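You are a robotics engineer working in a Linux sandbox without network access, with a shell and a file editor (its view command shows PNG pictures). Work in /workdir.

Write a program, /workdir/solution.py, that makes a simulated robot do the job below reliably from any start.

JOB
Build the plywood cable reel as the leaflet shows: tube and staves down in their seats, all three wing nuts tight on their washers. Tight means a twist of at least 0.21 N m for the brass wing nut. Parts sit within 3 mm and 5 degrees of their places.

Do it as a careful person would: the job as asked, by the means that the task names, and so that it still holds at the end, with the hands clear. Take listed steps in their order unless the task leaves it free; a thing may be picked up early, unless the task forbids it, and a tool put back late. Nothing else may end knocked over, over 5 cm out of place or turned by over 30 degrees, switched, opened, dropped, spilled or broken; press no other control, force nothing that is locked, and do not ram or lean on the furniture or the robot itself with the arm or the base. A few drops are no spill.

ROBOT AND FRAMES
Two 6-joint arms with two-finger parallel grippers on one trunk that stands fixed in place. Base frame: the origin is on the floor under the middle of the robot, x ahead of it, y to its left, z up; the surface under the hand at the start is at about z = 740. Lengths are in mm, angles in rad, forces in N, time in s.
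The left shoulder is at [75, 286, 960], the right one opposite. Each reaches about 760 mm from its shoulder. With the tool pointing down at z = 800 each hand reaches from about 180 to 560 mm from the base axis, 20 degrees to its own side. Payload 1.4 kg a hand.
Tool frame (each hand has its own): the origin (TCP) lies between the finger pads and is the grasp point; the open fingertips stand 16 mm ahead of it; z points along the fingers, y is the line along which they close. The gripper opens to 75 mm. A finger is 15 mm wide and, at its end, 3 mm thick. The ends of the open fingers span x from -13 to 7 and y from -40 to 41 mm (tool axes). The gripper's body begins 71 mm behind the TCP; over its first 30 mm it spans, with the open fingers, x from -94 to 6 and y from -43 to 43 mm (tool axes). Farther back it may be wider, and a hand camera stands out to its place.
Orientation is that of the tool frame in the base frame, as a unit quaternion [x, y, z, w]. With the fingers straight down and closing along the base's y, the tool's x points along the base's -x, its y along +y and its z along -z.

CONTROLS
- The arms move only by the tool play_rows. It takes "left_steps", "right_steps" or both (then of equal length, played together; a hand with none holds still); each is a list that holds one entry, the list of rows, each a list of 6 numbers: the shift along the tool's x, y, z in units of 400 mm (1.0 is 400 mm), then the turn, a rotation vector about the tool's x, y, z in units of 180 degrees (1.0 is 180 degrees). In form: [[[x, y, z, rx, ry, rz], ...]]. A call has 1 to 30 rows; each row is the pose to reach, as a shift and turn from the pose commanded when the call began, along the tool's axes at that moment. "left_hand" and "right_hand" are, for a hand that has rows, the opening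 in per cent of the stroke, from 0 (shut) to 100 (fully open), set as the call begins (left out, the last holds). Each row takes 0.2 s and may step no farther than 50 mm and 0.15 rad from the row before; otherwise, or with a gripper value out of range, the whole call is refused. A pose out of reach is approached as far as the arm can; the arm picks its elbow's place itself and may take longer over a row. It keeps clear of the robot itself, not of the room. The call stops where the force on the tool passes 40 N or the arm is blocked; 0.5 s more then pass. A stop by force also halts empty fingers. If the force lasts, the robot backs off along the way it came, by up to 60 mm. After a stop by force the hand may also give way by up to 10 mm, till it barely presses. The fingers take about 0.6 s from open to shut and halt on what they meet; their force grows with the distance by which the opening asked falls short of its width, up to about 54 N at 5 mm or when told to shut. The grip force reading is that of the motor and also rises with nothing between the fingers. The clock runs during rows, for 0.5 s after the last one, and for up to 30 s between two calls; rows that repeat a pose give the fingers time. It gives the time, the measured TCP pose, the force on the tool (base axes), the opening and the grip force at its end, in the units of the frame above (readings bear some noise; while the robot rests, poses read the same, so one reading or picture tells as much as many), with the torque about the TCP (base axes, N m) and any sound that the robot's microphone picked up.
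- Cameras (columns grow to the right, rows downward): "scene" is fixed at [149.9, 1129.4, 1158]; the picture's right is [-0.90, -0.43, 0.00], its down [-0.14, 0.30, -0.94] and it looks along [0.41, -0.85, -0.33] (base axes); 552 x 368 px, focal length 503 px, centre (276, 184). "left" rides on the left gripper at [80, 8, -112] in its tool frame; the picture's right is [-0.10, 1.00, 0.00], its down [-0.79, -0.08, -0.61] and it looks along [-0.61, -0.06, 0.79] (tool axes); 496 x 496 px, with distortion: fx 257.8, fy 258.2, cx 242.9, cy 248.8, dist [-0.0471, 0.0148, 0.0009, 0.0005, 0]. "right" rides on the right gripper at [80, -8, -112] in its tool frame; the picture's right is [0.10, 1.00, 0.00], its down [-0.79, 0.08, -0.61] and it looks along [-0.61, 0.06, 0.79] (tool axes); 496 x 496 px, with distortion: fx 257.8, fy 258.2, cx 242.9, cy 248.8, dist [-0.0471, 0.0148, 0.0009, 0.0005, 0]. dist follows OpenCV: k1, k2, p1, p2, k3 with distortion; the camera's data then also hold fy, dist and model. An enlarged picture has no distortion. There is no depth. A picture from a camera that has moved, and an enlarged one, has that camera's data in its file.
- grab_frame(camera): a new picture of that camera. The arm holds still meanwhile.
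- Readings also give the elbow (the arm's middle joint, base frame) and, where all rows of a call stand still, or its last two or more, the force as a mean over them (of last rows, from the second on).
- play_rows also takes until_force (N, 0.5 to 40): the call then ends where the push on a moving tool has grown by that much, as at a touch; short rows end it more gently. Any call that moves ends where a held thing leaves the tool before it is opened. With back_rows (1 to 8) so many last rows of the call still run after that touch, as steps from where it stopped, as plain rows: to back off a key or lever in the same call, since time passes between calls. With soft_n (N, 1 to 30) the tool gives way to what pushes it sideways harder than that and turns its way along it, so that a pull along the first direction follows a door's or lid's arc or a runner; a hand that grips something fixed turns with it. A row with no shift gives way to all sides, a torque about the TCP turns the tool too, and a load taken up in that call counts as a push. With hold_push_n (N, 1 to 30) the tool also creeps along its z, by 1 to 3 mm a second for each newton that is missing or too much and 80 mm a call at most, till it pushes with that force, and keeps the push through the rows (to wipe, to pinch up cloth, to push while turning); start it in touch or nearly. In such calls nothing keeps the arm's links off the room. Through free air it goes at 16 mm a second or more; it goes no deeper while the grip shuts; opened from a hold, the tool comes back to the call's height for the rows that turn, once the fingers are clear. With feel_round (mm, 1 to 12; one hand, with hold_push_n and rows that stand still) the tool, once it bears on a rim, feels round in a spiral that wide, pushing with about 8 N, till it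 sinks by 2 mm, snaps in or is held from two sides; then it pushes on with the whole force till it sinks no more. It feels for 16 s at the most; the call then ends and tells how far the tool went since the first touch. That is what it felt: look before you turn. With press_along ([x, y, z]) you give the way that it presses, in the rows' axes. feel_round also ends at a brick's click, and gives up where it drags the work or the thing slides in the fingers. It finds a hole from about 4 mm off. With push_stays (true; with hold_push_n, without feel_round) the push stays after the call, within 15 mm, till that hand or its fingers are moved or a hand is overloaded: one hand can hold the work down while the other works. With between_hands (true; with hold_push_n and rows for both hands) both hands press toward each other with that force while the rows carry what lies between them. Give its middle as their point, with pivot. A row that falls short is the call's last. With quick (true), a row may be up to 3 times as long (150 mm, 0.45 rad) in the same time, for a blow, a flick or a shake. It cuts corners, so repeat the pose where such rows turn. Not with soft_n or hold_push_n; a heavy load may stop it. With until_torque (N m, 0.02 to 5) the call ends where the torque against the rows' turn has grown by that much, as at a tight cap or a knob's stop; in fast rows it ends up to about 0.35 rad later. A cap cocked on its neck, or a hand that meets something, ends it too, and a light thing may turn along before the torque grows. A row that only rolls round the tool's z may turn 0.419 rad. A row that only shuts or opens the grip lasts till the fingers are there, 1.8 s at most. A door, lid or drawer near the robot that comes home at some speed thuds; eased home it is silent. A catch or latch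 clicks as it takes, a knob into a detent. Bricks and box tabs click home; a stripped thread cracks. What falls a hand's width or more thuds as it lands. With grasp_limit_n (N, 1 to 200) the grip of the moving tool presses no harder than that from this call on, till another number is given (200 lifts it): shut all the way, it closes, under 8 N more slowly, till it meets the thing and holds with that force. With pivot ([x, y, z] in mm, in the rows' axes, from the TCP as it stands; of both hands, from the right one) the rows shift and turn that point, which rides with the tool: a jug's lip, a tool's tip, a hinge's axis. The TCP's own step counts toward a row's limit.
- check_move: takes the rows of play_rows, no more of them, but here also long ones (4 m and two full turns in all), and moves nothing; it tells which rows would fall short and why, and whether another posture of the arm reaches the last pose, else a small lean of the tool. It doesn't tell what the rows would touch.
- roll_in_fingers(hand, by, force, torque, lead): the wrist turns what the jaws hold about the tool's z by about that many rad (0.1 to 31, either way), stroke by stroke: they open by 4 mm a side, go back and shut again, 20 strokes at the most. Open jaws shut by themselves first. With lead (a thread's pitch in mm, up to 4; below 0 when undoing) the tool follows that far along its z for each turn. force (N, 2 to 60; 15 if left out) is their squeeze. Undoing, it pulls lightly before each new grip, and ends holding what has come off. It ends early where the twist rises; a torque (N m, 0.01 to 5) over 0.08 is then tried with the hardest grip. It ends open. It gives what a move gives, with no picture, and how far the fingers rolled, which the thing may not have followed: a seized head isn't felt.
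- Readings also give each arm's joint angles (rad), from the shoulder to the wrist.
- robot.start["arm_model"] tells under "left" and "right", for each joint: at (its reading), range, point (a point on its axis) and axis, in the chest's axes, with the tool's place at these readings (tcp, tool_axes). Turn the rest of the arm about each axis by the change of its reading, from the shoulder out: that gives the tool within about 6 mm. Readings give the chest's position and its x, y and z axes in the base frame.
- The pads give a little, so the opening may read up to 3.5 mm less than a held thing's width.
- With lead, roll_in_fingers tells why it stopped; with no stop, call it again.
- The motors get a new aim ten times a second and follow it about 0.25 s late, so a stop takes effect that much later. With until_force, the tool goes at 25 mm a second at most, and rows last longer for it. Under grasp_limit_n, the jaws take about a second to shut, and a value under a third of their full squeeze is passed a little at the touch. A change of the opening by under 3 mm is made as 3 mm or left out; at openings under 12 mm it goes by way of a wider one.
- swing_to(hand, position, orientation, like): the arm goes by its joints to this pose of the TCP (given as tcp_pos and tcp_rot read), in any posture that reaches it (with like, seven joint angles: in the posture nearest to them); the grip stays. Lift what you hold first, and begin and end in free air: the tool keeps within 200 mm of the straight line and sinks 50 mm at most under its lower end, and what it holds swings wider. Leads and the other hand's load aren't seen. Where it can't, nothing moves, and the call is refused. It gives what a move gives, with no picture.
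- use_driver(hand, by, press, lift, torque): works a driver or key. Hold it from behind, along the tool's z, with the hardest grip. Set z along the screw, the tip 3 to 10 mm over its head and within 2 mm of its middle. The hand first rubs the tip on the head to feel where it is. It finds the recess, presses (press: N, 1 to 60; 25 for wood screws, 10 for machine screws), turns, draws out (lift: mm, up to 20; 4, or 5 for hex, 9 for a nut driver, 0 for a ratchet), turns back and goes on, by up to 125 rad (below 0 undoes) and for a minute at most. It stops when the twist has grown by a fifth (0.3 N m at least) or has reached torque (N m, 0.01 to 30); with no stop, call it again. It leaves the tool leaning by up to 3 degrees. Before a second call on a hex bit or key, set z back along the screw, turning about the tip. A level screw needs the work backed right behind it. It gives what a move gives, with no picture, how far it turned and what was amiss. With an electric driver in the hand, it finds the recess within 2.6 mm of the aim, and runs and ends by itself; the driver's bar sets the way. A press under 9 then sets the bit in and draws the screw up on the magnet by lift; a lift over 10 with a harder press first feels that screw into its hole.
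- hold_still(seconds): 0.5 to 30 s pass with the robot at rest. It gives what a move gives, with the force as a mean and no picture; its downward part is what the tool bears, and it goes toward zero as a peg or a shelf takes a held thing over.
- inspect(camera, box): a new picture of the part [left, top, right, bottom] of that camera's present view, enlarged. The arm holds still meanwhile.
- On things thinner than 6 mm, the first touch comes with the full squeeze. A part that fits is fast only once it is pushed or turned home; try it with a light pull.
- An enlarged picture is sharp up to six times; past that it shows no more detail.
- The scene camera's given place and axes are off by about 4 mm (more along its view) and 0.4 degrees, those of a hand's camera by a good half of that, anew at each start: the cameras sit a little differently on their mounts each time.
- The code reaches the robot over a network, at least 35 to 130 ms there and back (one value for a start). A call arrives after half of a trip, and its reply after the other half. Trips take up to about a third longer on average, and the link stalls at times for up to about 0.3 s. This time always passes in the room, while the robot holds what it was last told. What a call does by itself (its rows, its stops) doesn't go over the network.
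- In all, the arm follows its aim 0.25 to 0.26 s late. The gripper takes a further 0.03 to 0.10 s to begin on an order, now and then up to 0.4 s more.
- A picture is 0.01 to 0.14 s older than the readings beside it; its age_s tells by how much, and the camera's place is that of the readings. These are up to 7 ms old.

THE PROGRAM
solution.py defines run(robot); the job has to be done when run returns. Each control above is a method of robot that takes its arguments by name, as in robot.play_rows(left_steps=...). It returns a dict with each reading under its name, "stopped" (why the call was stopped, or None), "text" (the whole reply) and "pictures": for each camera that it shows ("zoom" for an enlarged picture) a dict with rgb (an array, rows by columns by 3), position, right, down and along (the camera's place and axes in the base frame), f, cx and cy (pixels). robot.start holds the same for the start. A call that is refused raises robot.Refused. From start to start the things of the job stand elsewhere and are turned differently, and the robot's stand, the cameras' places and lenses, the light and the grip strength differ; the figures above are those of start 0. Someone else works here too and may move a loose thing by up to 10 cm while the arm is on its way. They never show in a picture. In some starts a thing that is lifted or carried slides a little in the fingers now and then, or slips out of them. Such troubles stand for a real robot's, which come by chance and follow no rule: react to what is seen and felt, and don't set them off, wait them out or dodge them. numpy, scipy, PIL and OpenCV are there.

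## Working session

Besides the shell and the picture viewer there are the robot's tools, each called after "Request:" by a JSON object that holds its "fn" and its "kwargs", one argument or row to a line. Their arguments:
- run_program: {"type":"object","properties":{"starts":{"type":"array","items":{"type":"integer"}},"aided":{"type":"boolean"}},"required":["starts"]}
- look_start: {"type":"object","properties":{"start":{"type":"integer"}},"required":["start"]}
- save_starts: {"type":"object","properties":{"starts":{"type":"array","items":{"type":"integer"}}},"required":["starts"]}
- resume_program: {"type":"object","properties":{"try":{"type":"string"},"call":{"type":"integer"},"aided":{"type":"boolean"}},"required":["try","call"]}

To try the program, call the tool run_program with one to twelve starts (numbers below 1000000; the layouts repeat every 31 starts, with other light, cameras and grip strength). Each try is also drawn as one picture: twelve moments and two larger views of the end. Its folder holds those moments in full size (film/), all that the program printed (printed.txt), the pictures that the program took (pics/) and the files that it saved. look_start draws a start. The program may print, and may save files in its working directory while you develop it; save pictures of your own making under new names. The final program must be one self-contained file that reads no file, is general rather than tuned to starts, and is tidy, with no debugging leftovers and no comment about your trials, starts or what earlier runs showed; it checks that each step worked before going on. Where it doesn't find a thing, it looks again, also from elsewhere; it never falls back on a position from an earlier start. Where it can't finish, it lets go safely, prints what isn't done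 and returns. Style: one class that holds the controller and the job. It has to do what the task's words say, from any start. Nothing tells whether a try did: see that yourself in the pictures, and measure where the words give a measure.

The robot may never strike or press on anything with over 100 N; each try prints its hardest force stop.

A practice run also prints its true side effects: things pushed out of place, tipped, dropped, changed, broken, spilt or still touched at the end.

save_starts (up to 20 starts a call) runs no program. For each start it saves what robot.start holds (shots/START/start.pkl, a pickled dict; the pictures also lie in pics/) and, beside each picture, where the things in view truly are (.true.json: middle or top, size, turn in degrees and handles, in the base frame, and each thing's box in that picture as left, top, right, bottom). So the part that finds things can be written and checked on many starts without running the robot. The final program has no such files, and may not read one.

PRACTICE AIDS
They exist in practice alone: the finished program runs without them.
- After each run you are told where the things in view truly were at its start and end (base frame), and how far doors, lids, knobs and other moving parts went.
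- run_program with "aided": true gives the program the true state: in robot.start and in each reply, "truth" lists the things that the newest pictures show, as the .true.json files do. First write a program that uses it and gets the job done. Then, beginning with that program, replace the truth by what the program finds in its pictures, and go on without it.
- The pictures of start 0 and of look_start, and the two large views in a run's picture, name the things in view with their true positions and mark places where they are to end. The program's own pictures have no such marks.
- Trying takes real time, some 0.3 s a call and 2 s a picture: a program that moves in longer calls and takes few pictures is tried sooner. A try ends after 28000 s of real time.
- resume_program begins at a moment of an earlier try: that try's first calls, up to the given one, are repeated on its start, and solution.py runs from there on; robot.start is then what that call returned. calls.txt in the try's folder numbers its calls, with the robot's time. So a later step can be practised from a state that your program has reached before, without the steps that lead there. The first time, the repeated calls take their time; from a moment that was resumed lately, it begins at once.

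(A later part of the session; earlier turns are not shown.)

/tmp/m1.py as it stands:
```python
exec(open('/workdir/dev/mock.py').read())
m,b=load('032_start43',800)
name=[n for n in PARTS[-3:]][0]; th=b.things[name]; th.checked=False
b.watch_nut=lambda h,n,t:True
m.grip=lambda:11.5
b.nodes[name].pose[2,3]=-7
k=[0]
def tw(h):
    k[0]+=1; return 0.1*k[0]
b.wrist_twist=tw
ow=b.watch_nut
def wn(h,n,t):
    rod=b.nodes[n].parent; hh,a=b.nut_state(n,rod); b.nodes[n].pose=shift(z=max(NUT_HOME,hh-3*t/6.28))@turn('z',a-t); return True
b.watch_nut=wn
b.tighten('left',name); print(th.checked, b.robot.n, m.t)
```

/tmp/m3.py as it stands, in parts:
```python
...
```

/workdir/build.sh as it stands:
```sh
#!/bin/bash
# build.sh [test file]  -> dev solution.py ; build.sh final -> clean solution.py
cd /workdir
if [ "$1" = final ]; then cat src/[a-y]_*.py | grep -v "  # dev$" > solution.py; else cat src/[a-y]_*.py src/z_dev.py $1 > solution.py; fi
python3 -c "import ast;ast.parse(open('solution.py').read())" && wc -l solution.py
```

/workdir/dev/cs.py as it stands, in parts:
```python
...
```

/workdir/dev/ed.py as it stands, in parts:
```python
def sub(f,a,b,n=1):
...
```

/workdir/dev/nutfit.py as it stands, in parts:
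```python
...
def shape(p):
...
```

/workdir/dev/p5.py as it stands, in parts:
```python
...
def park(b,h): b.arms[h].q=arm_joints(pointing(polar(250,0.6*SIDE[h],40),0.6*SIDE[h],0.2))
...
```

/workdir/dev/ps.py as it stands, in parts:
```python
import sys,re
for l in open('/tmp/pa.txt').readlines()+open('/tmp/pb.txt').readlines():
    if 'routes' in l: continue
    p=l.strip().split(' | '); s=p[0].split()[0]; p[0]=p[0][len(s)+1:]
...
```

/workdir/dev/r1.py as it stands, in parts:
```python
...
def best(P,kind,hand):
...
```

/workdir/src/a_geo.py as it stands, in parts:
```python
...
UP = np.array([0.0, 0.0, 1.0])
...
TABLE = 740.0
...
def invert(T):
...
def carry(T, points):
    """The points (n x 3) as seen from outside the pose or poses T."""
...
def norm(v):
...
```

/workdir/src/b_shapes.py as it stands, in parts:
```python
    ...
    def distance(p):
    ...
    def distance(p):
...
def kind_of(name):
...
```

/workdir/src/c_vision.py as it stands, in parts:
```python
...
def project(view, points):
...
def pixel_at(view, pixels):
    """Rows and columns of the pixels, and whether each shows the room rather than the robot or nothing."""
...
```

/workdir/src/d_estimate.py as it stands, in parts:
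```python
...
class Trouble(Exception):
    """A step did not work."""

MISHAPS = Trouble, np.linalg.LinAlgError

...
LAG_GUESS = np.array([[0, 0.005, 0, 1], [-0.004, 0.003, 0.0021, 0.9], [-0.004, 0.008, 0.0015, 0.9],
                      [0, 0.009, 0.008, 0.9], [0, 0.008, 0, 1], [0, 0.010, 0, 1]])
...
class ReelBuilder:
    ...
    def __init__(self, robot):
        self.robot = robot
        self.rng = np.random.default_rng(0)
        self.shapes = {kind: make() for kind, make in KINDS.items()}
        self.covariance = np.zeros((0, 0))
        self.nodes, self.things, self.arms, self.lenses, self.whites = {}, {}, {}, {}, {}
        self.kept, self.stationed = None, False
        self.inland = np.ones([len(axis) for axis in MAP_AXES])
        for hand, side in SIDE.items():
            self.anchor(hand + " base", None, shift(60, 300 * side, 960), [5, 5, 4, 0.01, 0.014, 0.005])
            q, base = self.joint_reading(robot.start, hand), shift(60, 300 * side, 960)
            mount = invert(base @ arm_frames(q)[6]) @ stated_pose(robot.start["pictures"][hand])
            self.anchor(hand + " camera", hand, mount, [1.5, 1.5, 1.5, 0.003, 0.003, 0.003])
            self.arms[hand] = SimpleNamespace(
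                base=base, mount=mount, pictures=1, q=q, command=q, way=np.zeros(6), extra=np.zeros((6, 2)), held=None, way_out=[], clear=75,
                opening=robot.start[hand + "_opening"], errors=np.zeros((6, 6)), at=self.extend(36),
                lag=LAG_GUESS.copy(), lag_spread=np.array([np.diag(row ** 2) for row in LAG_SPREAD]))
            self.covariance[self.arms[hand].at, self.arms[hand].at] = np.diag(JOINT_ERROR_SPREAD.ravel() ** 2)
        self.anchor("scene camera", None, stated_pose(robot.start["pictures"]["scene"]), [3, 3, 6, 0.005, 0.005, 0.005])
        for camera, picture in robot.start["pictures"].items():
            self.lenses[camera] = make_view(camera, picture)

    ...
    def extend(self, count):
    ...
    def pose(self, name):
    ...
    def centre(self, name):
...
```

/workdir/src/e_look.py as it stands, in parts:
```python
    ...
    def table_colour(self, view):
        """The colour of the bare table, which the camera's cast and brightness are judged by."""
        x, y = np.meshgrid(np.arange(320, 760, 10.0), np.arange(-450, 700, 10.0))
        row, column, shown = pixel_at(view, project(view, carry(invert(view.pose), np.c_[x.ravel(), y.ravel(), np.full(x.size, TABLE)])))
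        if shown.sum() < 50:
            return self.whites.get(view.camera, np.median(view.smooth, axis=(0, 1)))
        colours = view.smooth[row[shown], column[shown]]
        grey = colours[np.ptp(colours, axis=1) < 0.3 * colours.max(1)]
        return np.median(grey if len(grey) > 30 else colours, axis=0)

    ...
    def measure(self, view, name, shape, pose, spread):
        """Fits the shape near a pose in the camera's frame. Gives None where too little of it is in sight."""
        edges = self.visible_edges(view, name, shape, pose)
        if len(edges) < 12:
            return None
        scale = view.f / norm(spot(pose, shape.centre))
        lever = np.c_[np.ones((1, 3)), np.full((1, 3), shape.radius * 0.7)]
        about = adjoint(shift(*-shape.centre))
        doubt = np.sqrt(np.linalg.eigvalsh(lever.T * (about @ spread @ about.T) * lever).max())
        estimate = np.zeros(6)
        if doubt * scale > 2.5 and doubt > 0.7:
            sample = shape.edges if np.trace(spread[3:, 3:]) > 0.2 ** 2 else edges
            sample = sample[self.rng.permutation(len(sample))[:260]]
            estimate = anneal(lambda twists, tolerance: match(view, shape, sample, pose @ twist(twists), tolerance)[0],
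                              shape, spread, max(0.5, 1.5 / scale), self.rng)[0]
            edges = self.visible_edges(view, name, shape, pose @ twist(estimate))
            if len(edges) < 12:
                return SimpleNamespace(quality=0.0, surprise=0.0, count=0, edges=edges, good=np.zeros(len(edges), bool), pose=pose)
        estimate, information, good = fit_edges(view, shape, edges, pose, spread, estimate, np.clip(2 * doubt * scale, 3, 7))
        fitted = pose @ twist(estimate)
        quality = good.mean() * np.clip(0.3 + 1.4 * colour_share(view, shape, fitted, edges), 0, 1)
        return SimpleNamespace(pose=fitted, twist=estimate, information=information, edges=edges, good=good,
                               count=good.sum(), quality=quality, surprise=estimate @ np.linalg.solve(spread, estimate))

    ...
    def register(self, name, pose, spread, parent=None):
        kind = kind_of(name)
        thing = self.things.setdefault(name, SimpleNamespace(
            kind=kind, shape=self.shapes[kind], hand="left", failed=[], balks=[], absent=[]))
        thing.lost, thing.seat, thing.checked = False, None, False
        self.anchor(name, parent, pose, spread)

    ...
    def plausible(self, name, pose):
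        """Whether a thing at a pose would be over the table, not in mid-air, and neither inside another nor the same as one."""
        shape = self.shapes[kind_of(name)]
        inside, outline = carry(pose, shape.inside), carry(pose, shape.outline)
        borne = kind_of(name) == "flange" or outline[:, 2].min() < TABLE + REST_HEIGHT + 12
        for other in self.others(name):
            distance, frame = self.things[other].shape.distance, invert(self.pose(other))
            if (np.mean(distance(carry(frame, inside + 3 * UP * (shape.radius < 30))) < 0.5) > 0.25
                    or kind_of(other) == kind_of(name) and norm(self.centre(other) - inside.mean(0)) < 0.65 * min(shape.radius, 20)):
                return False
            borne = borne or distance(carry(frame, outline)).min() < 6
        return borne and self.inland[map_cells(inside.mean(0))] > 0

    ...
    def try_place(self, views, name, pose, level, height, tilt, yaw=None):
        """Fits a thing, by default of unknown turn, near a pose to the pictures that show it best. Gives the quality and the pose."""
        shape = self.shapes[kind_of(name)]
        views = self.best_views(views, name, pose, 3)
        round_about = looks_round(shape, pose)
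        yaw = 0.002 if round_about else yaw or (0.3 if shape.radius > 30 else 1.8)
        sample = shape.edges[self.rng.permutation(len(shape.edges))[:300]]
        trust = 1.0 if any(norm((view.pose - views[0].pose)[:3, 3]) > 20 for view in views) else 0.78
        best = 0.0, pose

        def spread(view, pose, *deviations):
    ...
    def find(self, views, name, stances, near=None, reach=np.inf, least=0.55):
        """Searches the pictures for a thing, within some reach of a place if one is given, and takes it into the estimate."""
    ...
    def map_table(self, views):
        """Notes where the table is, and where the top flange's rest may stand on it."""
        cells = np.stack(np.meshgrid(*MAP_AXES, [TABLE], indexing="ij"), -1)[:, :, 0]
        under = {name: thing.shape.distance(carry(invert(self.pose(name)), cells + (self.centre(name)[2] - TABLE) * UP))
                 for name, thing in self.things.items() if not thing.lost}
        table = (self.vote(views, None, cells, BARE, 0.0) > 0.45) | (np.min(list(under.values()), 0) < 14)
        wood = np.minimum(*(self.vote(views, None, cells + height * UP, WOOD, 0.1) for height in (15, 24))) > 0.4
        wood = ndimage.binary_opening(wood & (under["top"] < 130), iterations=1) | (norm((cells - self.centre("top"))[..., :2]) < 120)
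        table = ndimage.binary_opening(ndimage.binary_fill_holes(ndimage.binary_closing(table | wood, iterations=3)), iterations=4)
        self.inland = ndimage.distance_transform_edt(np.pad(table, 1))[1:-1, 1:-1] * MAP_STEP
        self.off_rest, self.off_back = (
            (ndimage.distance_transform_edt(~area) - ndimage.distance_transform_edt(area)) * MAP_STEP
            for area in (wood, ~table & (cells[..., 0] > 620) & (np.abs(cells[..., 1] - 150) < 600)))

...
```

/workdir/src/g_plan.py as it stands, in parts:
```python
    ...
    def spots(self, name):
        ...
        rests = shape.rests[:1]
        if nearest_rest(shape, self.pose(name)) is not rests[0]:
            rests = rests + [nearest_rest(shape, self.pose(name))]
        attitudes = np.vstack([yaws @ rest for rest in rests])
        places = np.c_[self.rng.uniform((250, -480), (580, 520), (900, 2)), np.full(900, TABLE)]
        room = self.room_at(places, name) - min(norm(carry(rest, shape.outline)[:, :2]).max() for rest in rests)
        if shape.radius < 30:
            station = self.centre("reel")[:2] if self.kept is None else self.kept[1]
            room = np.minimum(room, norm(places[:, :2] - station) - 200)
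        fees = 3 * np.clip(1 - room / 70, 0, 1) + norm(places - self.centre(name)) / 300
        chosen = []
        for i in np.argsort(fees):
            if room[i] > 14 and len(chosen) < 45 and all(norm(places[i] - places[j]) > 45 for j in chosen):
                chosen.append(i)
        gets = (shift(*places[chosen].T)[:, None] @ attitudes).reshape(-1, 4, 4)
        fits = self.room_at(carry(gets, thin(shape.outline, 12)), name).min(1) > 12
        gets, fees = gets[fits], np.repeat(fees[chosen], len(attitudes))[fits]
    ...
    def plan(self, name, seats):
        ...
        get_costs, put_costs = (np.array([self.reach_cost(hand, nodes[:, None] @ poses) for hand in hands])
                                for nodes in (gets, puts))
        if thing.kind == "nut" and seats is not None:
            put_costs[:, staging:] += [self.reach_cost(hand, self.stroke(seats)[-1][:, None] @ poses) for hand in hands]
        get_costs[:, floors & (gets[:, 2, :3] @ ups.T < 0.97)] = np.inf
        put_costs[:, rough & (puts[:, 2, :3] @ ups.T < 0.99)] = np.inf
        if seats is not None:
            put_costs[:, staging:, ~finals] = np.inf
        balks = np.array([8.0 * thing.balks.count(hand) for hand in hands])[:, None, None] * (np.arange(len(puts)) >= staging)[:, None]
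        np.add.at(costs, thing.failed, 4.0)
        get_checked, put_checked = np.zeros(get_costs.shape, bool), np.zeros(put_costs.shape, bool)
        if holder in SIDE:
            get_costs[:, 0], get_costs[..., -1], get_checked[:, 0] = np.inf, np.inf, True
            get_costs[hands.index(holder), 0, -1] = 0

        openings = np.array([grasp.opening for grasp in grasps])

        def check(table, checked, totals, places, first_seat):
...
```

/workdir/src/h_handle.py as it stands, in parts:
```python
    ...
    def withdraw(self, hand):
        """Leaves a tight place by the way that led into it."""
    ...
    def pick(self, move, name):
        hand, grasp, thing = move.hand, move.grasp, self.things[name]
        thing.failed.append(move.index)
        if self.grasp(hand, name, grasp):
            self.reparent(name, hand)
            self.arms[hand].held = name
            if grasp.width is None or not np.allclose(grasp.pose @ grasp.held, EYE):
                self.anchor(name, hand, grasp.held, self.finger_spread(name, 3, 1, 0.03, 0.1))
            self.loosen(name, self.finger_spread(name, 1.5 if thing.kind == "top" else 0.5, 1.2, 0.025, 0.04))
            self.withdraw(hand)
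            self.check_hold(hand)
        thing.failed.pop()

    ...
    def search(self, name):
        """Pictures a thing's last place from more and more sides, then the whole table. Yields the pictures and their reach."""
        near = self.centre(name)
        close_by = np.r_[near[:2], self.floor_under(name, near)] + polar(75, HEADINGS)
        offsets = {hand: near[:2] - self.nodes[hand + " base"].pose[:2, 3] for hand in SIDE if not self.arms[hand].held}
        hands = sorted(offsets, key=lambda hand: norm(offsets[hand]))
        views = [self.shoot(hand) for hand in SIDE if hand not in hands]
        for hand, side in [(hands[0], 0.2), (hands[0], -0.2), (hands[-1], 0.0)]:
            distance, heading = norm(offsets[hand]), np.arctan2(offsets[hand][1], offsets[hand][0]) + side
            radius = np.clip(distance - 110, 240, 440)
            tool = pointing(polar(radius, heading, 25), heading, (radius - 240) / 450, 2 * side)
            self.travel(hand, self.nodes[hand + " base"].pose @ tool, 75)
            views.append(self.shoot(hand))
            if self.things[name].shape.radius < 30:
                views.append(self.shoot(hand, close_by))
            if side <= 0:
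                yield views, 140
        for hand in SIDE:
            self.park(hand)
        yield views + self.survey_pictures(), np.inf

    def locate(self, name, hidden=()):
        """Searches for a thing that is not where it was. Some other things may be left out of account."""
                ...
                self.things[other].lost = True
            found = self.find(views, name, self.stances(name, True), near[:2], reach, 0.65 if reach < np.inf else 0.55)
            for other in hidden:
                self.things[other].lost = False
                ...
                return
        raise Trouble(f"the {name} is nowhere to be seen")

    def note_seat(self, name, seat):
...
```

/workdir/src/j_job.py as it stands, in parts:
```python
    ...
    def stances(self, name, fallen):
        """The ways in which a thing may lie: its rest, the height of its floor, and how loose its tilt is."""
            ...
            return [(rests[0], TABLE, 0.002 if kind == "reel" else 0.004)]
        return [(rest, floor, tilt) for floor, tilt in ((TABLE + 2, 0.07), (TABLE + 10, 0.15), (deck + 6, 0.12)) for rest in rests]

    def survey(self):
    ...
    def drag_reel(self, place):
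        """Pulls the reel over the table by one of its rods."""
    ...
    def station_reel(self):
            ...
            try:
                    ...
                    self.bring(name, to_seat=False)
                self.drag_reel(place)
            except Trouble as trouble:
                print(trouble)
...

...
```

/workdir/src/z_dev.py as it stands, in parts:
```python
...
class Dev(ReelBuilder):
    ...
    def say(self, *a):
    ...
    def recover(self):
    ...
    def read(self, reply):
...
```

```bash
cd /workdir; cat src/f_move.py; cat src/z_dev.py; awk 'length>130 && !/# dev$/ {print FILENAME": "FNR": "length}' src/[a-y]_*.py
```

```text
    # ------------------------------------------------------------ moving

    def solve(self, hand, tools):
        """The joint readings at which the tool truly stands at a pose, or at each of many."""
        true = arm_joints(invert(self.nodes[hand + " base"].pose) @ tools)
        reachable = np.isfinite(true).all(-1)
        q = true.copy()
        for _ in range(3 if true.size < 3000 else 1):
            q[reachable] += true[reachable] - self.true_joints(hand, q[reachable])
        return q

    def lag_terms(self, hand, q, way):
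        """What the command must lead a joint by is made of a bias, friction, friction from weight, and the load's pull."""
        own, carried = weight_torques(q, *self.load(hand))
        return np.stack(np.broadcast_arrays(1.0, way, way * np.abs(own + carried), -carried / STIFFNESS), -1)

    def lead(self, hand, q, way):
        """The command that holds the joints at q, or just turns them the given ways."""
        return q + dot(self.lag_terms(hand, q, way), self.arms[hand].lag)

    def send(self, commands, opening=None, **options):
        """Plays rows of joint commands, for one hand or both."""
        rows = {}
        for hand, joints in commands.items():
            rows[hand], last = [], self.arms[hand].command
            for q in np.clip(joints, LOWEST + 0.004, HIGHEST - 0.004):
                rows[hand] += list(subdivided(last, q, 3 if options.get("quick") else 1))
                last = q
        length = max(map(len, rows.values()))
        rows = {hand: np.array(joints + joints[-1:] * (length - len(joints))) for hand, joints in rows.items()}
        if opening is not None:
            options.update({hand + "_hand": float(np.clip(opening / 0.75, 0, 100)) for hand in rows})
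        for first in range(0, length, 30):
            for hand, joints in rows.items():
                arm, joints = self.arms[hand], joints[first:first + 30]
                steps = untwist(invert(arm_frames(arm.command)[6]) @ arm_frames(joints)[6])
                options[hand + "_steps"] = [(steps / [400, 400, 400, PI, PI, PI]).tolist()]
                arm.command = joints[-1]
            try:
                reply = self.robot.play_rows(**options)
            except self.robot.Refused as refusal:
                for hand in rows:
                    self.resync(hand)
                raise Trouble(f"the move was refused: {refusal}")
            self.read(reply)
            shortfalls = [float(mm) for mm in re.findall(r"short by ([0-9.]+) mm", reply["text"])]
            if reply["stopped"] or "out of reach" in reply["text"]:
                for hand in rows:
                    self.resync(hand)
                if reply["stopped"] or max(shortfalls, default=np.inf) > 10:
                    raise Trouble("the move was cut short: " + (reply["stopped"] or "out of reach"))

    def play(self, paths, free=True, press=0.0, focus=np.zeros(3), **options):
        """Moves the hands along paths of joint readings, bearing down with a force at a point of the tool.

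        In free air the joints' lag is learned from the outcome.
        """
        commands, last_ways = {}, {}
        for hand, path in paths.items():
            ways, way, last = [], np.zeros(6), self.arms[hand].q
            for q in path:
                turning = np.abs(q - last) > PLAY
                way, last = np.where(turning, np.sign(q - last), way), np.where(turning, q, last)
                ways.append(way)
            last_ways[hand], rests = way, 2 if options.get("quick") else 1
            path = np.vstack([path] + rests * [path[-1:]])
            bearing = weight_torques(path, press / 9.81, focus)[1] / STIFFNESS
            commands[hand] = self.lead(hand, path, np.array(ways + rests * ways[-1:])) + bearing
        paths = {hand: np.vstack([self.arms[hand].q, path]) for hand, path in paths.items()}
        self.send(commands, **options)
        for hand, path in paths.items():
            arm = self.arms[hand]
            for j in range(6):
                far = path[np.abs(path[:, j] - path[-1, j]) > 0.02, j]
                if len(far) and abs(arm.q[j] - far[-1]) > 0.01:
                    arm.way[j] = np.sign(arm.q[j] - far[-1])
                    arm.extra[j] = 0
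                    if free and not options.get("quick") and arm.way[j] == last_ways[hand][j]:
                        self.learn_lag(hand, j)

    def read(self, reply):
        for hand, arm in self.arms.items():
            self.note_joints(hand, self.joint_reading(reply, hand))
            arm.opening, arm.torque = reply[hand + "_opening"], reply[hand + "_ft_torque"]

    def note_joints(self, hand, q):
        arm = self.arms[hand]
        moved = np.abs(q - arm.q) > 0.0007
        arm.way = np.clip(arm.way + moved * (q - arm.q) / PLAY, -1, 1)
        if moved.any():
            self.set_joints(hand, q)
        arm.q = q

    def learn_lag(self, hand, j):
        arm = self.arms[hand]
        terms = self.lag_terms(hand, arm.q, arm.way)[j]
        arm.lag_spread[j] += np.diag(np.square([0.001, 0.0003, 0, 0]))
        lever = arm.lag_spread[j] @ terms
        gain = lever / (terms @ lever + 0.004 ** 2)
        arm.lag[j] += gain * np.clip(arm.command[j] - arm.q[j] - terms @ arm.lag[j], -0.012, 0.012)
        arm.lag_spread[j] -= np.outer(gain, lever)

    def resync(self, hand):
        """At the start and after a stop the robot's own command is unknown; a swing to where the hand stands sets it."""
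        arm = self.arms[hand]
        arm.command = arm.q
        for height in (0, 3, 8):
            command = self.lead(hand, arm.q, 0.0)
            tool = shift(z=height) @ arm.base @ arm_frames(np.clip(command, LOWEST + 0.01, HIGHEST - 0.01))[6]
            try:
                reply = self.robot.swing_to(hand=hand, position=tool[:3, 3].tolist(),
                                            orientation=Rotation.from_matrix(tool[:3, :3]).as_quat().tolist())
            except self.robot.Refused:
                continue
            self.read(reply)
            arm.command = arm.q if reply["stopped"] else arm_joints(invert(arm.base) @ tool)
            if not reply["stopped"]:
                return

    def glide(self, hand, waypoints, step=7.0, **options):
        """Moves the tool along straight lines, by about step mm a row."""
        tools, last = [], self.pose(hand)
        for goal in waypoints:
            move = untwist(invert(last) @ goal)
            count = int(max(norm(move[:3]), 200 * norm(move[3:])) / step) + 1
            tools += list(last @ twist(np.linspace(0, 1, count + 1)[1:, None] * move))
            last = goal
        path = self.solve(hand, np.array(tools))
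        if joint_slack(path).min() < -0.02:
            raise Trouble("a pose is out of reach")
        self.play({hand: path}, **options)

    def nudge(self, hand, wanted):
        """Turns sticking joints by a few mrad, with a short pulse beyond their friction, and learns what that takes."""
        arm = self.arms[hand]
        before, way = arm.q, np.sign(wanted)
        side, each = (way > 0).astype(int), np.arange(6)
        pulse = self.lead(hand, before, 1.25 * way) + way * arm.extra[each, side] + wanted / PULSE_GAIN
        self.send({hand: np.array([pulse, self.lead(hand, before + wanted, 0.0)])})
        got = way * (arm.q - before)
        short = (np.abs(wanted) - got) / PULSE_GAIN
        arm.extra[each, side] += np.abs(way) * np.where(got < 0.0005, np.clip(short, 0.003, 0.008), 0.35 * short)
        arm.extra = np.clip(arm.extra, -0.012, 0.025)

    def offsets(self, hand, goal, focus):
        """The shift and turn (room axes) from a point of the tool to its goal, and how the joints move that point."""
        tool = self.pose(hand)
        A = adjoint(invert(shift(*spot(tool, focus))) @ tool)
        return A @ untwist(invert(tool) @ goal), A @ arm_screws(self.true_joints(hand, self.arms[hand].q))

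    def settle(self, hand, goal, allowed, focus=np.zeros(3), tries=7):
        """Brings a point of the tool to its goal within what is allowed in level, height, tilt and yaw.

        Where no height is given, it brings the point to where a turn of the shoulder alone lowers it onto the goal.
        Gives how many corrections that took.
        """
        level, height, tilt, yaw = allowed
        weights, stalls = 1 / np.array([level, level, height or 1, tilt, tilt, yaw]), 1.0
        for count in range(tries):
            error, slope = self.offsets(hand, goal, focus)
            if norm(error[:2]) > 6 or norm(error[3:5]) > tilt + 0.05 or abs(error[5]) > yaw + 0.05:
                self.glide(hand, [goal if height else self.poised(hand, goal)], step=4)
                continue
            if height is None:
                if not 0.3 * POISE < -error[2] < 2 * POISE:
                    self.lower(hand, -error[2] - POISE - stalls * np.sign(error[2] + POISE), focus)
                    stalls += 2.5
                    continue
                share = slope[:, 1] / slope[2, 1]
                error, slope = error - share * error[2], slope - np.outer(share, slope[2])
            error, slope = weights * error, weights[:, None] * slope
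            self.note_settle(hand, count, error)  # dev
            if max(norm(error[:2]), abs(error[2]), norm(error[3:5]), abs(error[5])) < 1:
                return count
            steps = np.linalg.pinv(slope * JOINT_SETS[:, None], 1e-6) @ error * JOINT_SETS
            noise = norm(slope.T) * 0.6 * (PULSE_NOISE * JOINT_SETS + 0.2 * np.abs(steps))
            step = steps[np.argmin(norm(steps @ slope.T - error) ** 2 + norm(noise) ** 2 + norm(steps / 0.04) ** 2)]
            if np.abs(step).max() > 0.025:
                self.play({hand: self.arms[hand].q + np.array([step / 2, step])})
            else:
                self.nudge(hand, step * 0.014 / max(0.014, np.abs(step).max()))
        return tries

    def poised(self, hand, goal, height=POISE):
        """The pose a little above the goal from which a turn of the shoulder alone lowers the tool onto it."""
        base = self.nodes[hand + " base"].pose
        true = arm_joints(invert(base) @ goal)
        if joint_slack(true) < -0.2:
            raise Trouble("a pose is out of reach")
        true[1] -= height / (norm((goal - base)[:2, 3]) - 20)
        return base @ arm_frames(true)[6]

    def lower(self, hand, depth, focus=np.zeros(3)):
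        """Lowers a point of the tool by the shoulder alone, so that friction keeps the other joints where they are."""
        angle = -depth / self.offsets(hand, self.pose(hand), focus)[1][2, 1]
        shares = np.minimum(np.arange(1, abs(depth) / 4 + 2) * 4 / abs(depth), 1)
        shoulder = np.eye(6)[1]
        self.send({hand: self.lead(hand, self.arms[hand].q + shares[:, None] * angle * shoulder, np.sign(angle) * shoulder)})

    def release(self, hand, opening):
        """Frees the jaws while the push is taken out of the arm, so that the hand neither dips nor lifts what it held."""
        arm = self.arms[hand]
        self.send({hand: self.lead(hand, arm.q[None], arm.way / 2)}, opening, grasp_limit_n=FULL_GRIP)

    def set_jaws(self, hand, opening, force=FULL_GRIP):
        self.send({hand: self.arms[hand].command[None]}, opening, grasp_limit_n=force)

    def paced(self, corners, first=12.0, last=8.0, fastest=42.0):
        """Rows along straight lines in joint space, short near both ends; a radian counts as 330 mm."""
        fine = np.vstack([corners[:1]] + [np.linspace(a, b, 21)[1:] for a, b in zip(corners, corners[1:])])
        tools = arm_frames(fine)[6]
        steps = untwist(invert(tools[:-1]) @ tools[1:])
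        along = np.r_[0, np.cumsum(np.maximum(norm(steps[:, :3]), 330 * norm(steps[:, 3:])) + 1e-6)]
        rate = 1 / np.minimum(np.minimum(first + along, last + (along[-1] - along)), fastest)
        time = np.r_[0, np.cumsum(np.diff(along) * (rate[1:] + rate[:-1]) / 2)]
        moments = np.linspace(0, time[-1], int(time[-1] + 0.7) + 2)[1:] if time[-1] > 1 else time[-1:]
        return np.array([np.interp(moments, time, joint) for joint in fine.T]).T

    def move(self, hand, goal, opening=None):
        """Brings the joints through free air to the given readings."""
        if joint_slack(goal) < 0:
            raise Trouble("a pose is out of reach")
        self.play({hand: self.route(hand, goal, max(self.arms[hand].opening, opening or 0))}, opening=opening)

    def park(self, hand):
        """Takes an arm aside, to where it least hides the reel from the scene camera."""
        goals = arm_joints(np.array([pointing(polar(250, heading, 40), heading, 0.2) for heading in SIDE[hand] * PARK_HEADINGS]))
        balls = self.arm_balls(hand, goals, 40)
        aside = segment_distance(balls[..., :3], self.pose("scene camera")[:3, 3], self.centre("reel") + 70 * UP) - balls[..., 3]
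        goal = goals[np.minimum(aside.min(1) // 25, 3).argmax()]
        if np.abs(goal - self.arms[hand].q).max() > 0.1:
            self.move(hand, goal)

    def travel(self, hand, tool, opening=None):
        """Brings the tool through free air to a pose, with the other arm out of the way."""
        self.park(OTHER[hand])
        self.move(hand, self.solve(hand, tool), opening)



# ================================================================ development harness (not part of the final program)
import os, pickle, time, json, traceback
np.set_printoptions(precision=2, suppress=True, linewidth=220)
cv2.setNumThreads(1)


_print = print
def print(*a, **k):
    open('steps.txt', 'a').write('!! ' + ' '.join(map(str, a)) + '\n')
    print.count = getattr(print, 'count', 0) + 1
    if print.count < 8 or str(a[0]).startswith(('not done', 'the reel is')): _print(' '.join(map(str, a))[:100])


class Recorder:
    def __init__(self, robot):
        self.real, self.start, self.Refused, self.cap = robot, robot.start, robot.Refused, 1250
        self.log, self.n, self.t, self.truth, self.shots, self.last = [], 0, 0.0, None, 0, robot.start

    def __getattr__(self, name):
        def call(**k):
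            self.n += 1
            if self.n > self.cap: raise SystemError('call cap')
            r = getattr(self.real, name)(**k)
            e = dict(r)
            e['pictures'] = {c: {a: b for a, b in p.items() if a != 'rgb'} for c, p in r.get('pictures', {}).items()}
            self.shots += len(e['pictures'])
            self.log.append((name, k, e))
            self.t = r.get('t', self.t)
            self.truth = r.get('truth', self.truth)
            if 'left_tcp_pos' in r: self.last = r
            if r.get('stopped'): print('   STOP', self.n, r['stopped'])
            if name == 'play_rows':
                extra = [l for l in r['text'].split('\n') if not l.startswith(('left_', 'right_', 'chest', 't:', 'stops so far')) and 'allow a turn' not in l and l.strip() and l != r.get('stopped')]
                if extra: print('   TEXT', self.n, ' | '.join(extra)[:260])
            return r
        return call


class Dev(ReelBuilder):
    def __init__(self, robot):
        super().__init__(robot)
        self.fits = []

    def say(self, *a):
        open('steps.txt', 'a').write(' '.join(map(str, ['[%d %.0fs]' % (self.robot.n, self.robot.t), *a])) + '\n')

    def recover(self):
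        self.say('RECOVER'); super().recover()

    def shoot(self, camera, points=None):
        view = super().shoot(camera, points)
        view.n, view.shot = self.robot.n, self.robot.shots
        return view

    def note_fit(self, view, name, fit):
        self.fits.append(dict(n=view.n, shot=view.shot, name=name, camera=view.camera, quality=fit.quality, surprise=fit.surprise, pose=fit.pose, cam=view.pose,
                              px=project(view, carry(fit.pose, fit.edges[:, 0])).astype(np.float32), good=fit.good, info=getattr(fit, 'information', None),
                              joints=view.joints, load={h: self.load(h) for h in SIDE}))

    def note_find(self, name, best):
        self.finds = getattr(self, 'finds', []) + [(name, round(best.quality, 2))]
        if self.robot.n > 25: self.say('find', name, round(best.quality, 2), *([spot(best.pose, self.shapes[kind_of(name)].centre).round(), round(np.degrees(np.arccos(best.pose[2, 2])))] if best.quality else []))

    def note_settle(self, hand, count, error):
        self.errors = getattr(self, 'errors', []) + [(self.robot.n, count, error.copy())]

    def read(self, reply):
        super().read(reply)
        self.robot.log[-1][2]['state'] = {h: (a.command.copy(), a.q.copy(), a.way.copy(), self.load(h)) for h, a in self.arms.items()}

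    def note_step(self, *what):
        self.say(*[np.round(w, 2) if not isinstance(w, (str, bool, type(None))) else w for w in what])

    def plan(self, name, seats):
        t0 = time.process_time(); m = super().plan(name, seats)
        if m: self.say('plan', name, ' '.join('%s%d/%.0f' % (c[0][0], c[1], c[2]) for c in self.chain))
        return m

    def settle(self, hand, goal, allowed, focus=np.zeros(3), tries=7):
        n = super().settle(hand, goal, allowed, focus, tries)
        self.settles = getattr(self, 'settles', []) + [(self.robot.n, n)]
        return n

    def bring(self, name, to_seat=True):
        try:
            super().bring(name, to_seat)
        finally:
            self.snapshot(); self.say('END', name, 'done' if self.things[name].checked else ''); self.dump()

    def survey(self):
        super().survey(); self.snapshot(); self.say('survey', ' '.join('%s:%.2f' % f for f in self.finds if f[1] < 0.7))

    def station_reel(self):
        super().station_reel(); self.snapshot(); self.say('stationed', self.centre('reel').round())

    def dump(self):
        start = {k: v for k, v in self.robot.start.items()}
        pickle.dump(dict(n0=getattr(self, 'n0', 0), start=start, log=self.robot.log, fits=self.fits, settles=getattr(self, 'settles', []), errors=getattr(self, 'errors', [])), open('log.pkl', 'wb'))

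    def snapshot(self, tag=''):
        state = {k: v for k, v in self.__dict__.items() if k not in ('robot', 'shapes', 'fits', 'things', 'errors')}
        state['things'] = {n: SimpleNamespace(**{k: v for k, v in vars(t).items() if k != 'shape'}) for n, t in self.things.items()}
        state['lenses'] = {c: SimpleNamespace(f=v.f, centre=v.centre, size=v.size) for c, v in self.lenses.items()}
        pickle.dump(state, open('snap_%04d.pkl' % self.robot.n, 'wb'))
        if tag: self.say('SNAP', tag)

    @classmethod
    def restore(cls, robot, path):
        self = cls.__new__(cls)
        self.__dict__.update(pickle.load(open(path, 'rb')))
        self.robot, self.fits = robot, []
        self.shapes = {kind: make() for kind, make in KINDS.items()}
        for t in self.things.values():
            t.shape = self.shapes[t.kind]
            for k, v in dict(hand='left', checked=t.seat is not None, failed=[], balks=[], absent=[]).items(): vars(t).setdefault(k, v)
        vars(self).setdefault('stationed', True)
        robot.n = self.n0 = int(path[-8:-4])
        return self


src/b_shapes.py: 2: 135
src/c_vision.py: 8: 133
src/c_vision.py: 142: 145
src/d_estimate.py: 96: 141
src/e_look.py: 71: 137
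src/e_look.py: 106: 131
src/e_look.py: 221: 133
src/e_look.py: 284: 134
src/e_look.py: 393: 134
src/e_look.py: 394: 131
src/g_plan.py: 197: 135
src/j_job.py: 32: 131
```

```bash
cd /workdir; for s in "b_shapes.py 2" "c_vision.py 8" "c_vision.py 142"; do set -- $s; sed -n "$2p" src/$1; done; cat > /tmp/e1.py <<'EOF'
exec(open('/workdir/dev/ed.py').read())
sub('g_plan.py','norm(places[:, :2] - station) - 200)','norm(places[:, :2] - station) - 225)')
sub('e_look.py','''            if (np.mean(distance(carry(frame, inside + 3 * UP * (shape.radius < 30))) < 0.5) > 0.25
                    or kind_of(other) == kind_of(name) and norm(self.centre(other) - inside.mean(0)) < 0.65 * min(shape.radius, 20)):
                return False
''','''            apart = 0.65 * min(shape.radius, 20) if self.things[other].seat is None else 22
            if (np.mean(distance(carry(frame, inside + 3 * UP * (shape.radius < 30))) < 0.5) > 0.25
                    or kind_of(other) == kind_of(name) and norm(self.centre(other) - inside.mean(0)) < apart):
                return False
''')
sub('e_look.py','''        row, column, shown = pixel_at(view, project(view, carry(invert(view.pose), np.c_[x.ravel(), y.ravel(), np.full(x.size, TABLE)])))
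''','''        places = np.c_[x.ravel(), y.ravel(), np.full(x.size, TABLE)]
        row, column, shown = pixel_at(view, project(view, carry(invert(view.pose), places)))
''')
sub('e_look.py','''                return SimpleNamespace(quality=0.0, surprise=0.0, count=0, edges=edges, good=np.zeros(len(edges), bool), pose=pose)
''','''                return SimpleNamespace(quality=0.0, surprise=0.0, edges=edges, good=np.zeros(len(edges), bool), pose=pose)
''')
sub('e_look.py','''                               count=good.sum(), quality=quality,''','''                               quality=quality,''')
sub('e_look.py','''        """Fits a thing, by default of unknown turn, near a pose to the pictures that show it best. Gives the quality and the pose."""
''','''        """Fits a thing near a pose, by default at any turn, to the pictures that show it best. Gives quality and pose."""
''')
sub('e_look.py','''        wood = ndimage.binary_opening(wood & (under["top"] < 130), iterations=1) | (norm((cells - self.centre("top"))[..., :2]) < 120)
        table = ndimage.binary_opening(ndimage.binary_fill_holes(ndimage.binary_closing(table | wood, iterations=3)), iterations=4)
''','''        wood = ndimage.binary_opening(wood & (under["top"] < 130)) | (norm((cells - self.centre("top"))[..., :2]) < 120)
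        table = ndimage.binary_fill_holes(ndimage.binary_closing(table | wood, iterations=3))
        table = ndimage.binary_opening(table, iterations=4)
''')
sub('d_estimate.py','''                base=base, mount=mount, pictures=1, q=q, command=q, way=np.zeros(6), extra=np.zeros((6, 2)), held=None, way_out=[], clear=75,
                opening=robot.start[hand + "_opening"], errors=np.zeros((6, 6)), at=self.extend(36),
                lag=LAG_GUESS.copy(), lag_spread''','''                base=base, mount=mount, pictures=1, q=q, command=q, way=np.zeros(6), extra=np.zeros((6, 2)),
                held=None, way_out=[], clear=75, opening=robot.start[hand + "_opening"], errors=np.zeros((6, 6)),
                at=self.extend(36), lag=LAG_GUESS.copy(), lag_spread''')
sub('g_plan.py','''        balks = np.array([8.0 * thing.balks.count(hand) for hand in hands])[:, None, None] * (np.arange(len(puts)) >= staging)[:, None]
''','''        balks = np.outer([8.0 * thing.balks.count(hand) for hand in hands], np.arange(len(puts)) >= staging)[..., None]
''')
sub('j_job.py','''        return [(rest, floor, tilt) for floor, tilt in ((TABLE + 2, 0.07), (TABLE + 10, 0.15), (deck + 6, 0.12)) for rest in rests]
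''','''        beds = (TABLE + 2, 0.07), (TABLE + 10, 0.15), (deck + 6, 0.12)
        return [(rest, floor, tilt) for floor, tilt in beds for rest in rests]
''')
sub('d_estimate.py','MISHAPS = Trouble, np.linalg.LinAlgError','# Besides, a fit or a plan may break down on degenerate figures.\nMISHAPS = Trouble, ValueError, IndexError')
sub('j_job.py','''                self.park(hand)
            except Trouble as trouble:''','''                self.park(hand)
            except MISHAPS as trouble:''')
sub('j_job.py','''                self.drag_reel(place)
            except Trouble as trouble:''','''                self.drag_reel(place)
            except MISHAPS as trouble:''')
sub('h_handle.py','''                self.withdraw(hand)
            except Trouble as trouble:''','''                self.withdraw(hand)
            except MISHAPS as trouble:''')
sub('h_handle.py','''        near = self.centre(name)
        self.things[name].lost = True
        for views, reach in self.search(name):
''','''        thing, near = self.things[name], self.centre(name)
        thing.lost = True
        for views, reach in self.search(name):
''')
sub('h_handle.py','''            found = self.find(views, name, self.stances(name, True), near[:2], reach, 0.65 if reach < np.inf else 0.55)
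''','''            least = (0.65 if reach < np.inf else 0.55) - 0.1 * min(thing.vain_searches, 2)
            found = self.find(views, name, self.stances(name, True), near[:2], reach, least)
''')
sub('h_handle.py','''        raise Trouble(f"the {name} is nowhere to be seen")
''','''        thing.vain_searches += 1
        raise Trouble(f"the {name} is nowhere to be seen")
''')
sub('e_look.py','failed=[], balks=[], absent=[]))','failed=[], balks=[], absent=[], vain_searches=0))')
sub('z_dev.py','failed=[], balks=[], absent=[])','failed=[], balks=[], absent=[], vain_searches=0)')
sub('z_dev.py','''        self.say('RECOVER'); super().recover()''','''        import sys
        if sys.exc_info()[0] not in (None, Trouble): self.say(traceback.format_exc(limit=-3))
        self.say('RECOVER'); super().recover()''')
EOF
python3 /tmp/e1.py; grep -n "\.count\b" src/[a-y]*.py; cat dev/p5.py; cat dev/ps.py
```

```text
# A solid has a signed distance, convex parts that cover it, and edge samples: rows of place, tangent and the normals of the two faces.
        rgb = cv2.undistort(rgb, lens, np.array(picture["dist"], float), None, lens * [[1, 1, 1], [1, f / lens[1, 1], 1], [1, 1, 1]])
    motion = np.concatenate([np.broadcast_to(np.eye(3), (len(sample), 3, 3)), np.cross(sample[:, None], np.eye(3)).transpose(0, 2, 1)], 2) @ root
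src/g_plan.py:197:        balks = np.outer([8.0 * thing.balks.count(hand) for hand in hands], np.arange(len(puts)) >= staging)[..., None]
# kinematic dry run of the planner on a survey snapshot
exec(open('/workdir/dev/replay.py').read())
class R: n=0; t=0
print=_print
def park(b,h): b.arms[h].q=arm_joints(pointing(polar(250,0.6*SIDE[h],40),0.6*SIDE[h],0.2))
RT=[]
def go(b,h,tool,opening):
    park(b,OTHER[h]); q=b.solve(h,tool); t0=time.time(); rows=b.route(h,q,opening); RT.append((time.time()-t0,len(rows))); b.arms[h].q=q; return len(rows)
def bring(b,name,seat=True):
    out=[]; t0=time.time(); th=b.things[name]
    for it in range(6):
        m=b.next_move(name,b.seats(name) if seat else None); 
        if it==0: c=b.chain[0][2]
        h=m.hand; g=m.grasp
        a=b.approach(name,b.lying(name),g.pose); n1=go(b,h,a[0],g.opening)
        b.anchor(name,h,invert(g.pose),np.ones(6)); b.arms[h].held=name; th.grasp=g
        tool=b.entry(name,m.place)[0]@g.pose if m.last and seat else b.approach(name,m.place,g.pose)[0]
        n2=go(b,h,tool,g.width or 20); b.arms[h].held=None
        lean=np.degrees(np.arccos(-a[0][2,2])); lean2=np.degrees(np.arccos(-tool[2,2]))
        out.append('%s%s(%.0f>%.0f,%d,%d)'%(h[0].upper(),'~' if g.width is None else '',lean,lean2,n1,n2))
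        b.anchor(name,None,m.result,np.ones(6)); b.arms[h].q=b.solve(h,b.approach(name,b.entry(name,m.place)[-1] if m.last and seat else m.place,g.pose)[0])
        if m.last:
            if seat: b.reparent(name,'reel'); th.seat=b.nodes[name].pose
            break
    return '%s %.0f %s %.0fs'%(name,c,' '.join(out),time.time()-t0)
for s in map(int,sys.argv[1:]):
    b=Dev.restore(R(),glob.glob(f'/workdir/snaps/{s}/*.pkl')[0]); o=[]; b.say=lambda *a:0; s<12 and b.place_board()
    place,blk=b.choose_station(); b.kept=(b.centre('reel')[:2],place)
    for name in blk:
        try: o.append(bring(b,name,False))
        except Trouble as e: o.append('!!! %s'%e)
    b.nodes['reel'].pose[:2,3]=place; b.kept=None
    for name in b.others(None):
        if kind_of(name)=='nut' and b.shaded(name):
            try: o.append('SHADE '+bring(b,name,False))
            except Trouble as e: o.append('!!! shade %s'%e)
    for name in ['tube','stave 0','stave 1','stave 2','top','hub','washer 0','washer 1','washer 2','nut 0','nut 1','nut 2']:
        try: o.append(bring(b,name))
        except Trouble as e:
            o.append('!!! %s %s'%(name,e)); 
            for a in b.arms.values(): a.held=None
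            b.anchor(name,None,b.seats(name)[0],np.ones(6)); b.reparent(name,'reel'); b.things[name].seat=b.nodes[name].pose
    print(s,' | '.join(o),flush=True)
    print(s,'routes: max %.1fs mean %.2fs rows %.1f'%(max(r[0] for r in RT),np.mean([r[0] for r in RT]),np.mean([r[1] for r in RT]))); RT.clear()
import sys,re
for l in open('/tmp/pa.txt').readlines()+open('/tmp/pb.txt').readlines():
    if 'routes' in l: continue
    p=l.strip().split(' | '); s=p[0].split()[0]; p[0]=p[0][len(s)+1:]
    def cost(x):
        m=re.match(r'[a-z]+ (?:\d )?(\d+) ',x); return int(m[1]) if m else 99
    o=[re.sub(r',\d+,\d+\)',')',x) for x in p if cost(x)>(52 if 'nut' in x else 21) or '>7' in x and 'stave' in x or '>57) 0' in x]
    if o: print(s,' | '.join(o))
```

```bash
cd /workdir; cat > /tmp/e2.py <<'EOF'
exec(open('/workdir/dev/ed.py').read())
sub('b_shapes.py','''# A solid has a signed distance, convex parts that cover it, and edge samples: rows of place, tangent and the normals of the two faces.
''','''# A solid has a signed distance, convex parts that cover it, and edge samples: rows of place, tangent and the normals
# of the two faces.
''')
sub('c_vision.py','''        rgb = cv2.undistort(rgb, lens, np.array(picture["dist"], float), None, lens * [[1, 1, 1], [1, f / lens[1, 1], 1], [1, 1, 1]])
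''','''        square = lens * [[1, 1, 1], [1, f / lens[1, 1], 1], [1, 1, 1]]
        rgb = cv2.undistort(rgb, lens, np.array(picture["dist"], float), None, square)
''')
sub('c_vision.py','''    motion = np.concatenate([np.broadcast_to(np.eye(3), (len(sample), 3, 3)), np.cross(sample[:, None], np.eye(3)).transpose(0, 2, 1)], 2) @ root
''','''    turning = np.cross(sample[:, None], np.eye(3)).transpose(0, 2, 1)
    motion = np.concatenate([np.broadcast_to(np.eye(3), turning.shape), turning], 2) @ root
''')
EOF
python3 /tmp/e2.py; ./build.sh dev/t_all.py; cat dev/replay.py | head -30; (OMP_NUM_THREADS=1 timeout 500 python3 dev/p5.py 0 1 3 7 8 9 > /tmp/pa.txt 2>&1 &) ; OMP_NUM_THREADS=1 timeout 500 python3 dev/p5.py 10 11 13 15 17 18 > /tmp/pb.txt 2>&1; sleep 20; python3 dev/ps.py; grep -c routes /tmp/pa.txt /tmp/pb.txt
```

```text
2687 solution.py
import time,sys,glob,json,pickle,os
sys.path.insert(0,'/workdir/dev')
for f in sorted(glob.glob('/workdir/src/*.py')): 
    pass
_src=''.join(open(f).read() for f in sorted(glob.glob('/workdir/src/[a-z]_*.py')))
open('/tmp/all_%d.py'%os.getpid(),'w').write(_src)
exec(compile(_src,'/tmp/all_%d.py'%os.getpid(),'exec'))
from mont import mont
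class Replay:
    class Refused(Exception): pass
    def __init__(self,run):
        d=pickle.load(open(run+'/log.pkl','rb')); self.start=d['start']; self.log=d['log']; self.i=0
        self.pics=[f for f in sorted(glob.glob(run+'/pics/*.png'),key=lambda f:int(f.split('/')[-1].split('_')[0])) if not os.path.basename(f).startswith('000')]; self.k=0
    def __getattr__(self,name):
        def call(**k):
            n,a,r=self.log[self.i]; self.i+=1
            assert n==name,(n,name,self.i)
            r=dict(r); r['pictures']={c:dict(p) for c,p in r.get('pictures',{}).items()}
            for p in r['pictures'].values():
                p['rgb']=cv2.imread(self.pics[self.k])[:,:,::-1].copy(); self.k+=1
            return r
        return call
NAMES={'bottom flange with tie rods':'reel','arbor tube':'tube','drum stave':'stave','top flange':'top','hub plate':'hub','wide washer':'washer','brass wing nut':'nut','hardware board':'board'}
def truth(start):
    out={}
    for f in glob.glob(f'/workdir/shots/{start%31}/pics/*.true.json'):
        for t in json.load(open(f))['things']: out[(t['name'],tuple(t['centre']))]=t
    return list(out.values())
def run_truth(b):
    out={}
0 stave 2 24 R(57>57) R(57>57) L(29>29) 2s
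1 stave 0 15 R(72>72) L(29>29) 1s
3 SHADE nut 1 17 L~(46>46) 0s
10 hub 28 R(54>54) L(49>49) 1s
11 stave 2 24 R(72>72) R(14>14) L(29>29) 2s
13 stave 2 15 L(72>72) L(29>29) 1s
15 stave 1 13 L(72>72) L(14>14) 1s
17 stave 1 13 L(72>72) L(14>14) 1s
/tmp/pa.txt:6
/tmp/pb.txt:6
```

```bash
cd /tmp; (OMP_NUM_THREADS=1 timeout 400 python3 /tmp/m3.py 2>&1 | tail -12) ; (OMP_NUM_THREADS=1 timeout 100 python3 /tmp/m1.py 2>&1 | tail -5); cat /tmp/t2.py; ls /tmp/rp_037_start62
```

```text
    find tube 0.69 [500. 453. 816.] 33
    plan nut 0 r2/20 l1/5
held nut 0
back False [ 322. -227.  747.]
    plan nut 0 r3/6
    nut 0 regrasp [-2.69 -2.95  9.56]
    plan nut 0 r226/6
put [466. 132. 893.]
    find nut 0 0.37 [496. 126. 898.] 146
    find nut 0 0.36 [571. 160. 888.] 112
    find nut 0 0.49 [562. 798. 748.] 37
the nut 0 is nowhere to be seen
    nut 0 twist 0.3 11.5
    nut 0 twist 0.4 11.5
    nut 0 twist 0.5 11.5
    nut 0 stroke -9.51 2.57 11.5
True 825 32.8
import sys; specs=sys.argv[1:]
exec(open('/workdir/dev/cs.py').read())
for spec in specs:
    run,n=spec.split('/'); b,c=case(run,int(n)); name=c['name']; t0=time.time()
    for v in c['views']: v.hidden|=blacked_out(v)
    ok=b.find(c['views'],name,b.stances(name,True),c['near'],c['reach'],c['least'])
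    print(spec,name,len(c['views']),ok,b.finds[-1][1],bbox_centre(b,name).round(1),np.degrees(np.arccos(b.pose(name)[2,2])).round(),'%.0fs'%(time.time()-t0),flush=True)
    if ok:
        try: b.next_move(name,b.seats(name)); print('   ',' '.join('%s%d/%.0f'%(x[0][0],x[1],x[2]) for x in b.chain))
        except Trouble as t: print('   ',t)
case_0036.pkl
case_0388.pkl
case_0396.pkl
case_0398.pkl
case_0402.pkl
case_0413.pkl
case_0417.pkl
case_0437.pkl
case_0444.pkl
case_0448.pkl
case_0468.pkl
case_0475.pkl
case_0479.pkl
case_0499.pkl
case_0533.pkl
case_0534.pkl
case_0537.pkl
case_0540.pkl
case_0543.pkl
case_0544.pkl
case_0545.pkl
case_0546.pkl
case_0549.pkl
case_0550.pkl
case_0800.pkl
case_0804.pkl
case_0824.pkl
case_0831.pkl
case_0835.pkl
case_0855.pkl
case_0862.pkl
case_0866.pkl
case_0886.pkl
snap_0021.pkl
snap_0036.pkl
snap_0050.pkl
snap_0060.pkl
snap_0088.pkl
snap_0121.pkl
snap_0167.pkl
snap_0215.pkl
snap_0242.pkl
snap_0309.pkl
snap_0338.pkl
snap_0362.pkl
snap_0386.pkl
snap_0388.pkl
snap_0396.pkl
snap_0398.pkl
snap_0402.pkl
snap_0413.pkl
snap_0417.pkl
snap_0437.pkl
snap_0444.pkl
snap_0448.pkl
snap_0468.pkl
snap_0475.pkl
snap_0479.pkl
snap_0499.pkl
snap_0533.pkl
snap_0534.pkl
snap_0537.pkl
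snap_0540.pkl
snap_0543.pkl
snap_0544.pkl
snap_0545.pkl
snap_0546.pkl
snap_0549.pkl
snap_0550.pkl
snap_0662.pkl
snap_0794.pkl
snap_0800.pkl
snap_0804.pkl
snap_0824.pkl
snap_0831.pkl
snap_0835.pkl
snap_0855.pkl
snap_0862.pkl
snap_0866.pkl
snap_0886.pkl
steps.txt
```

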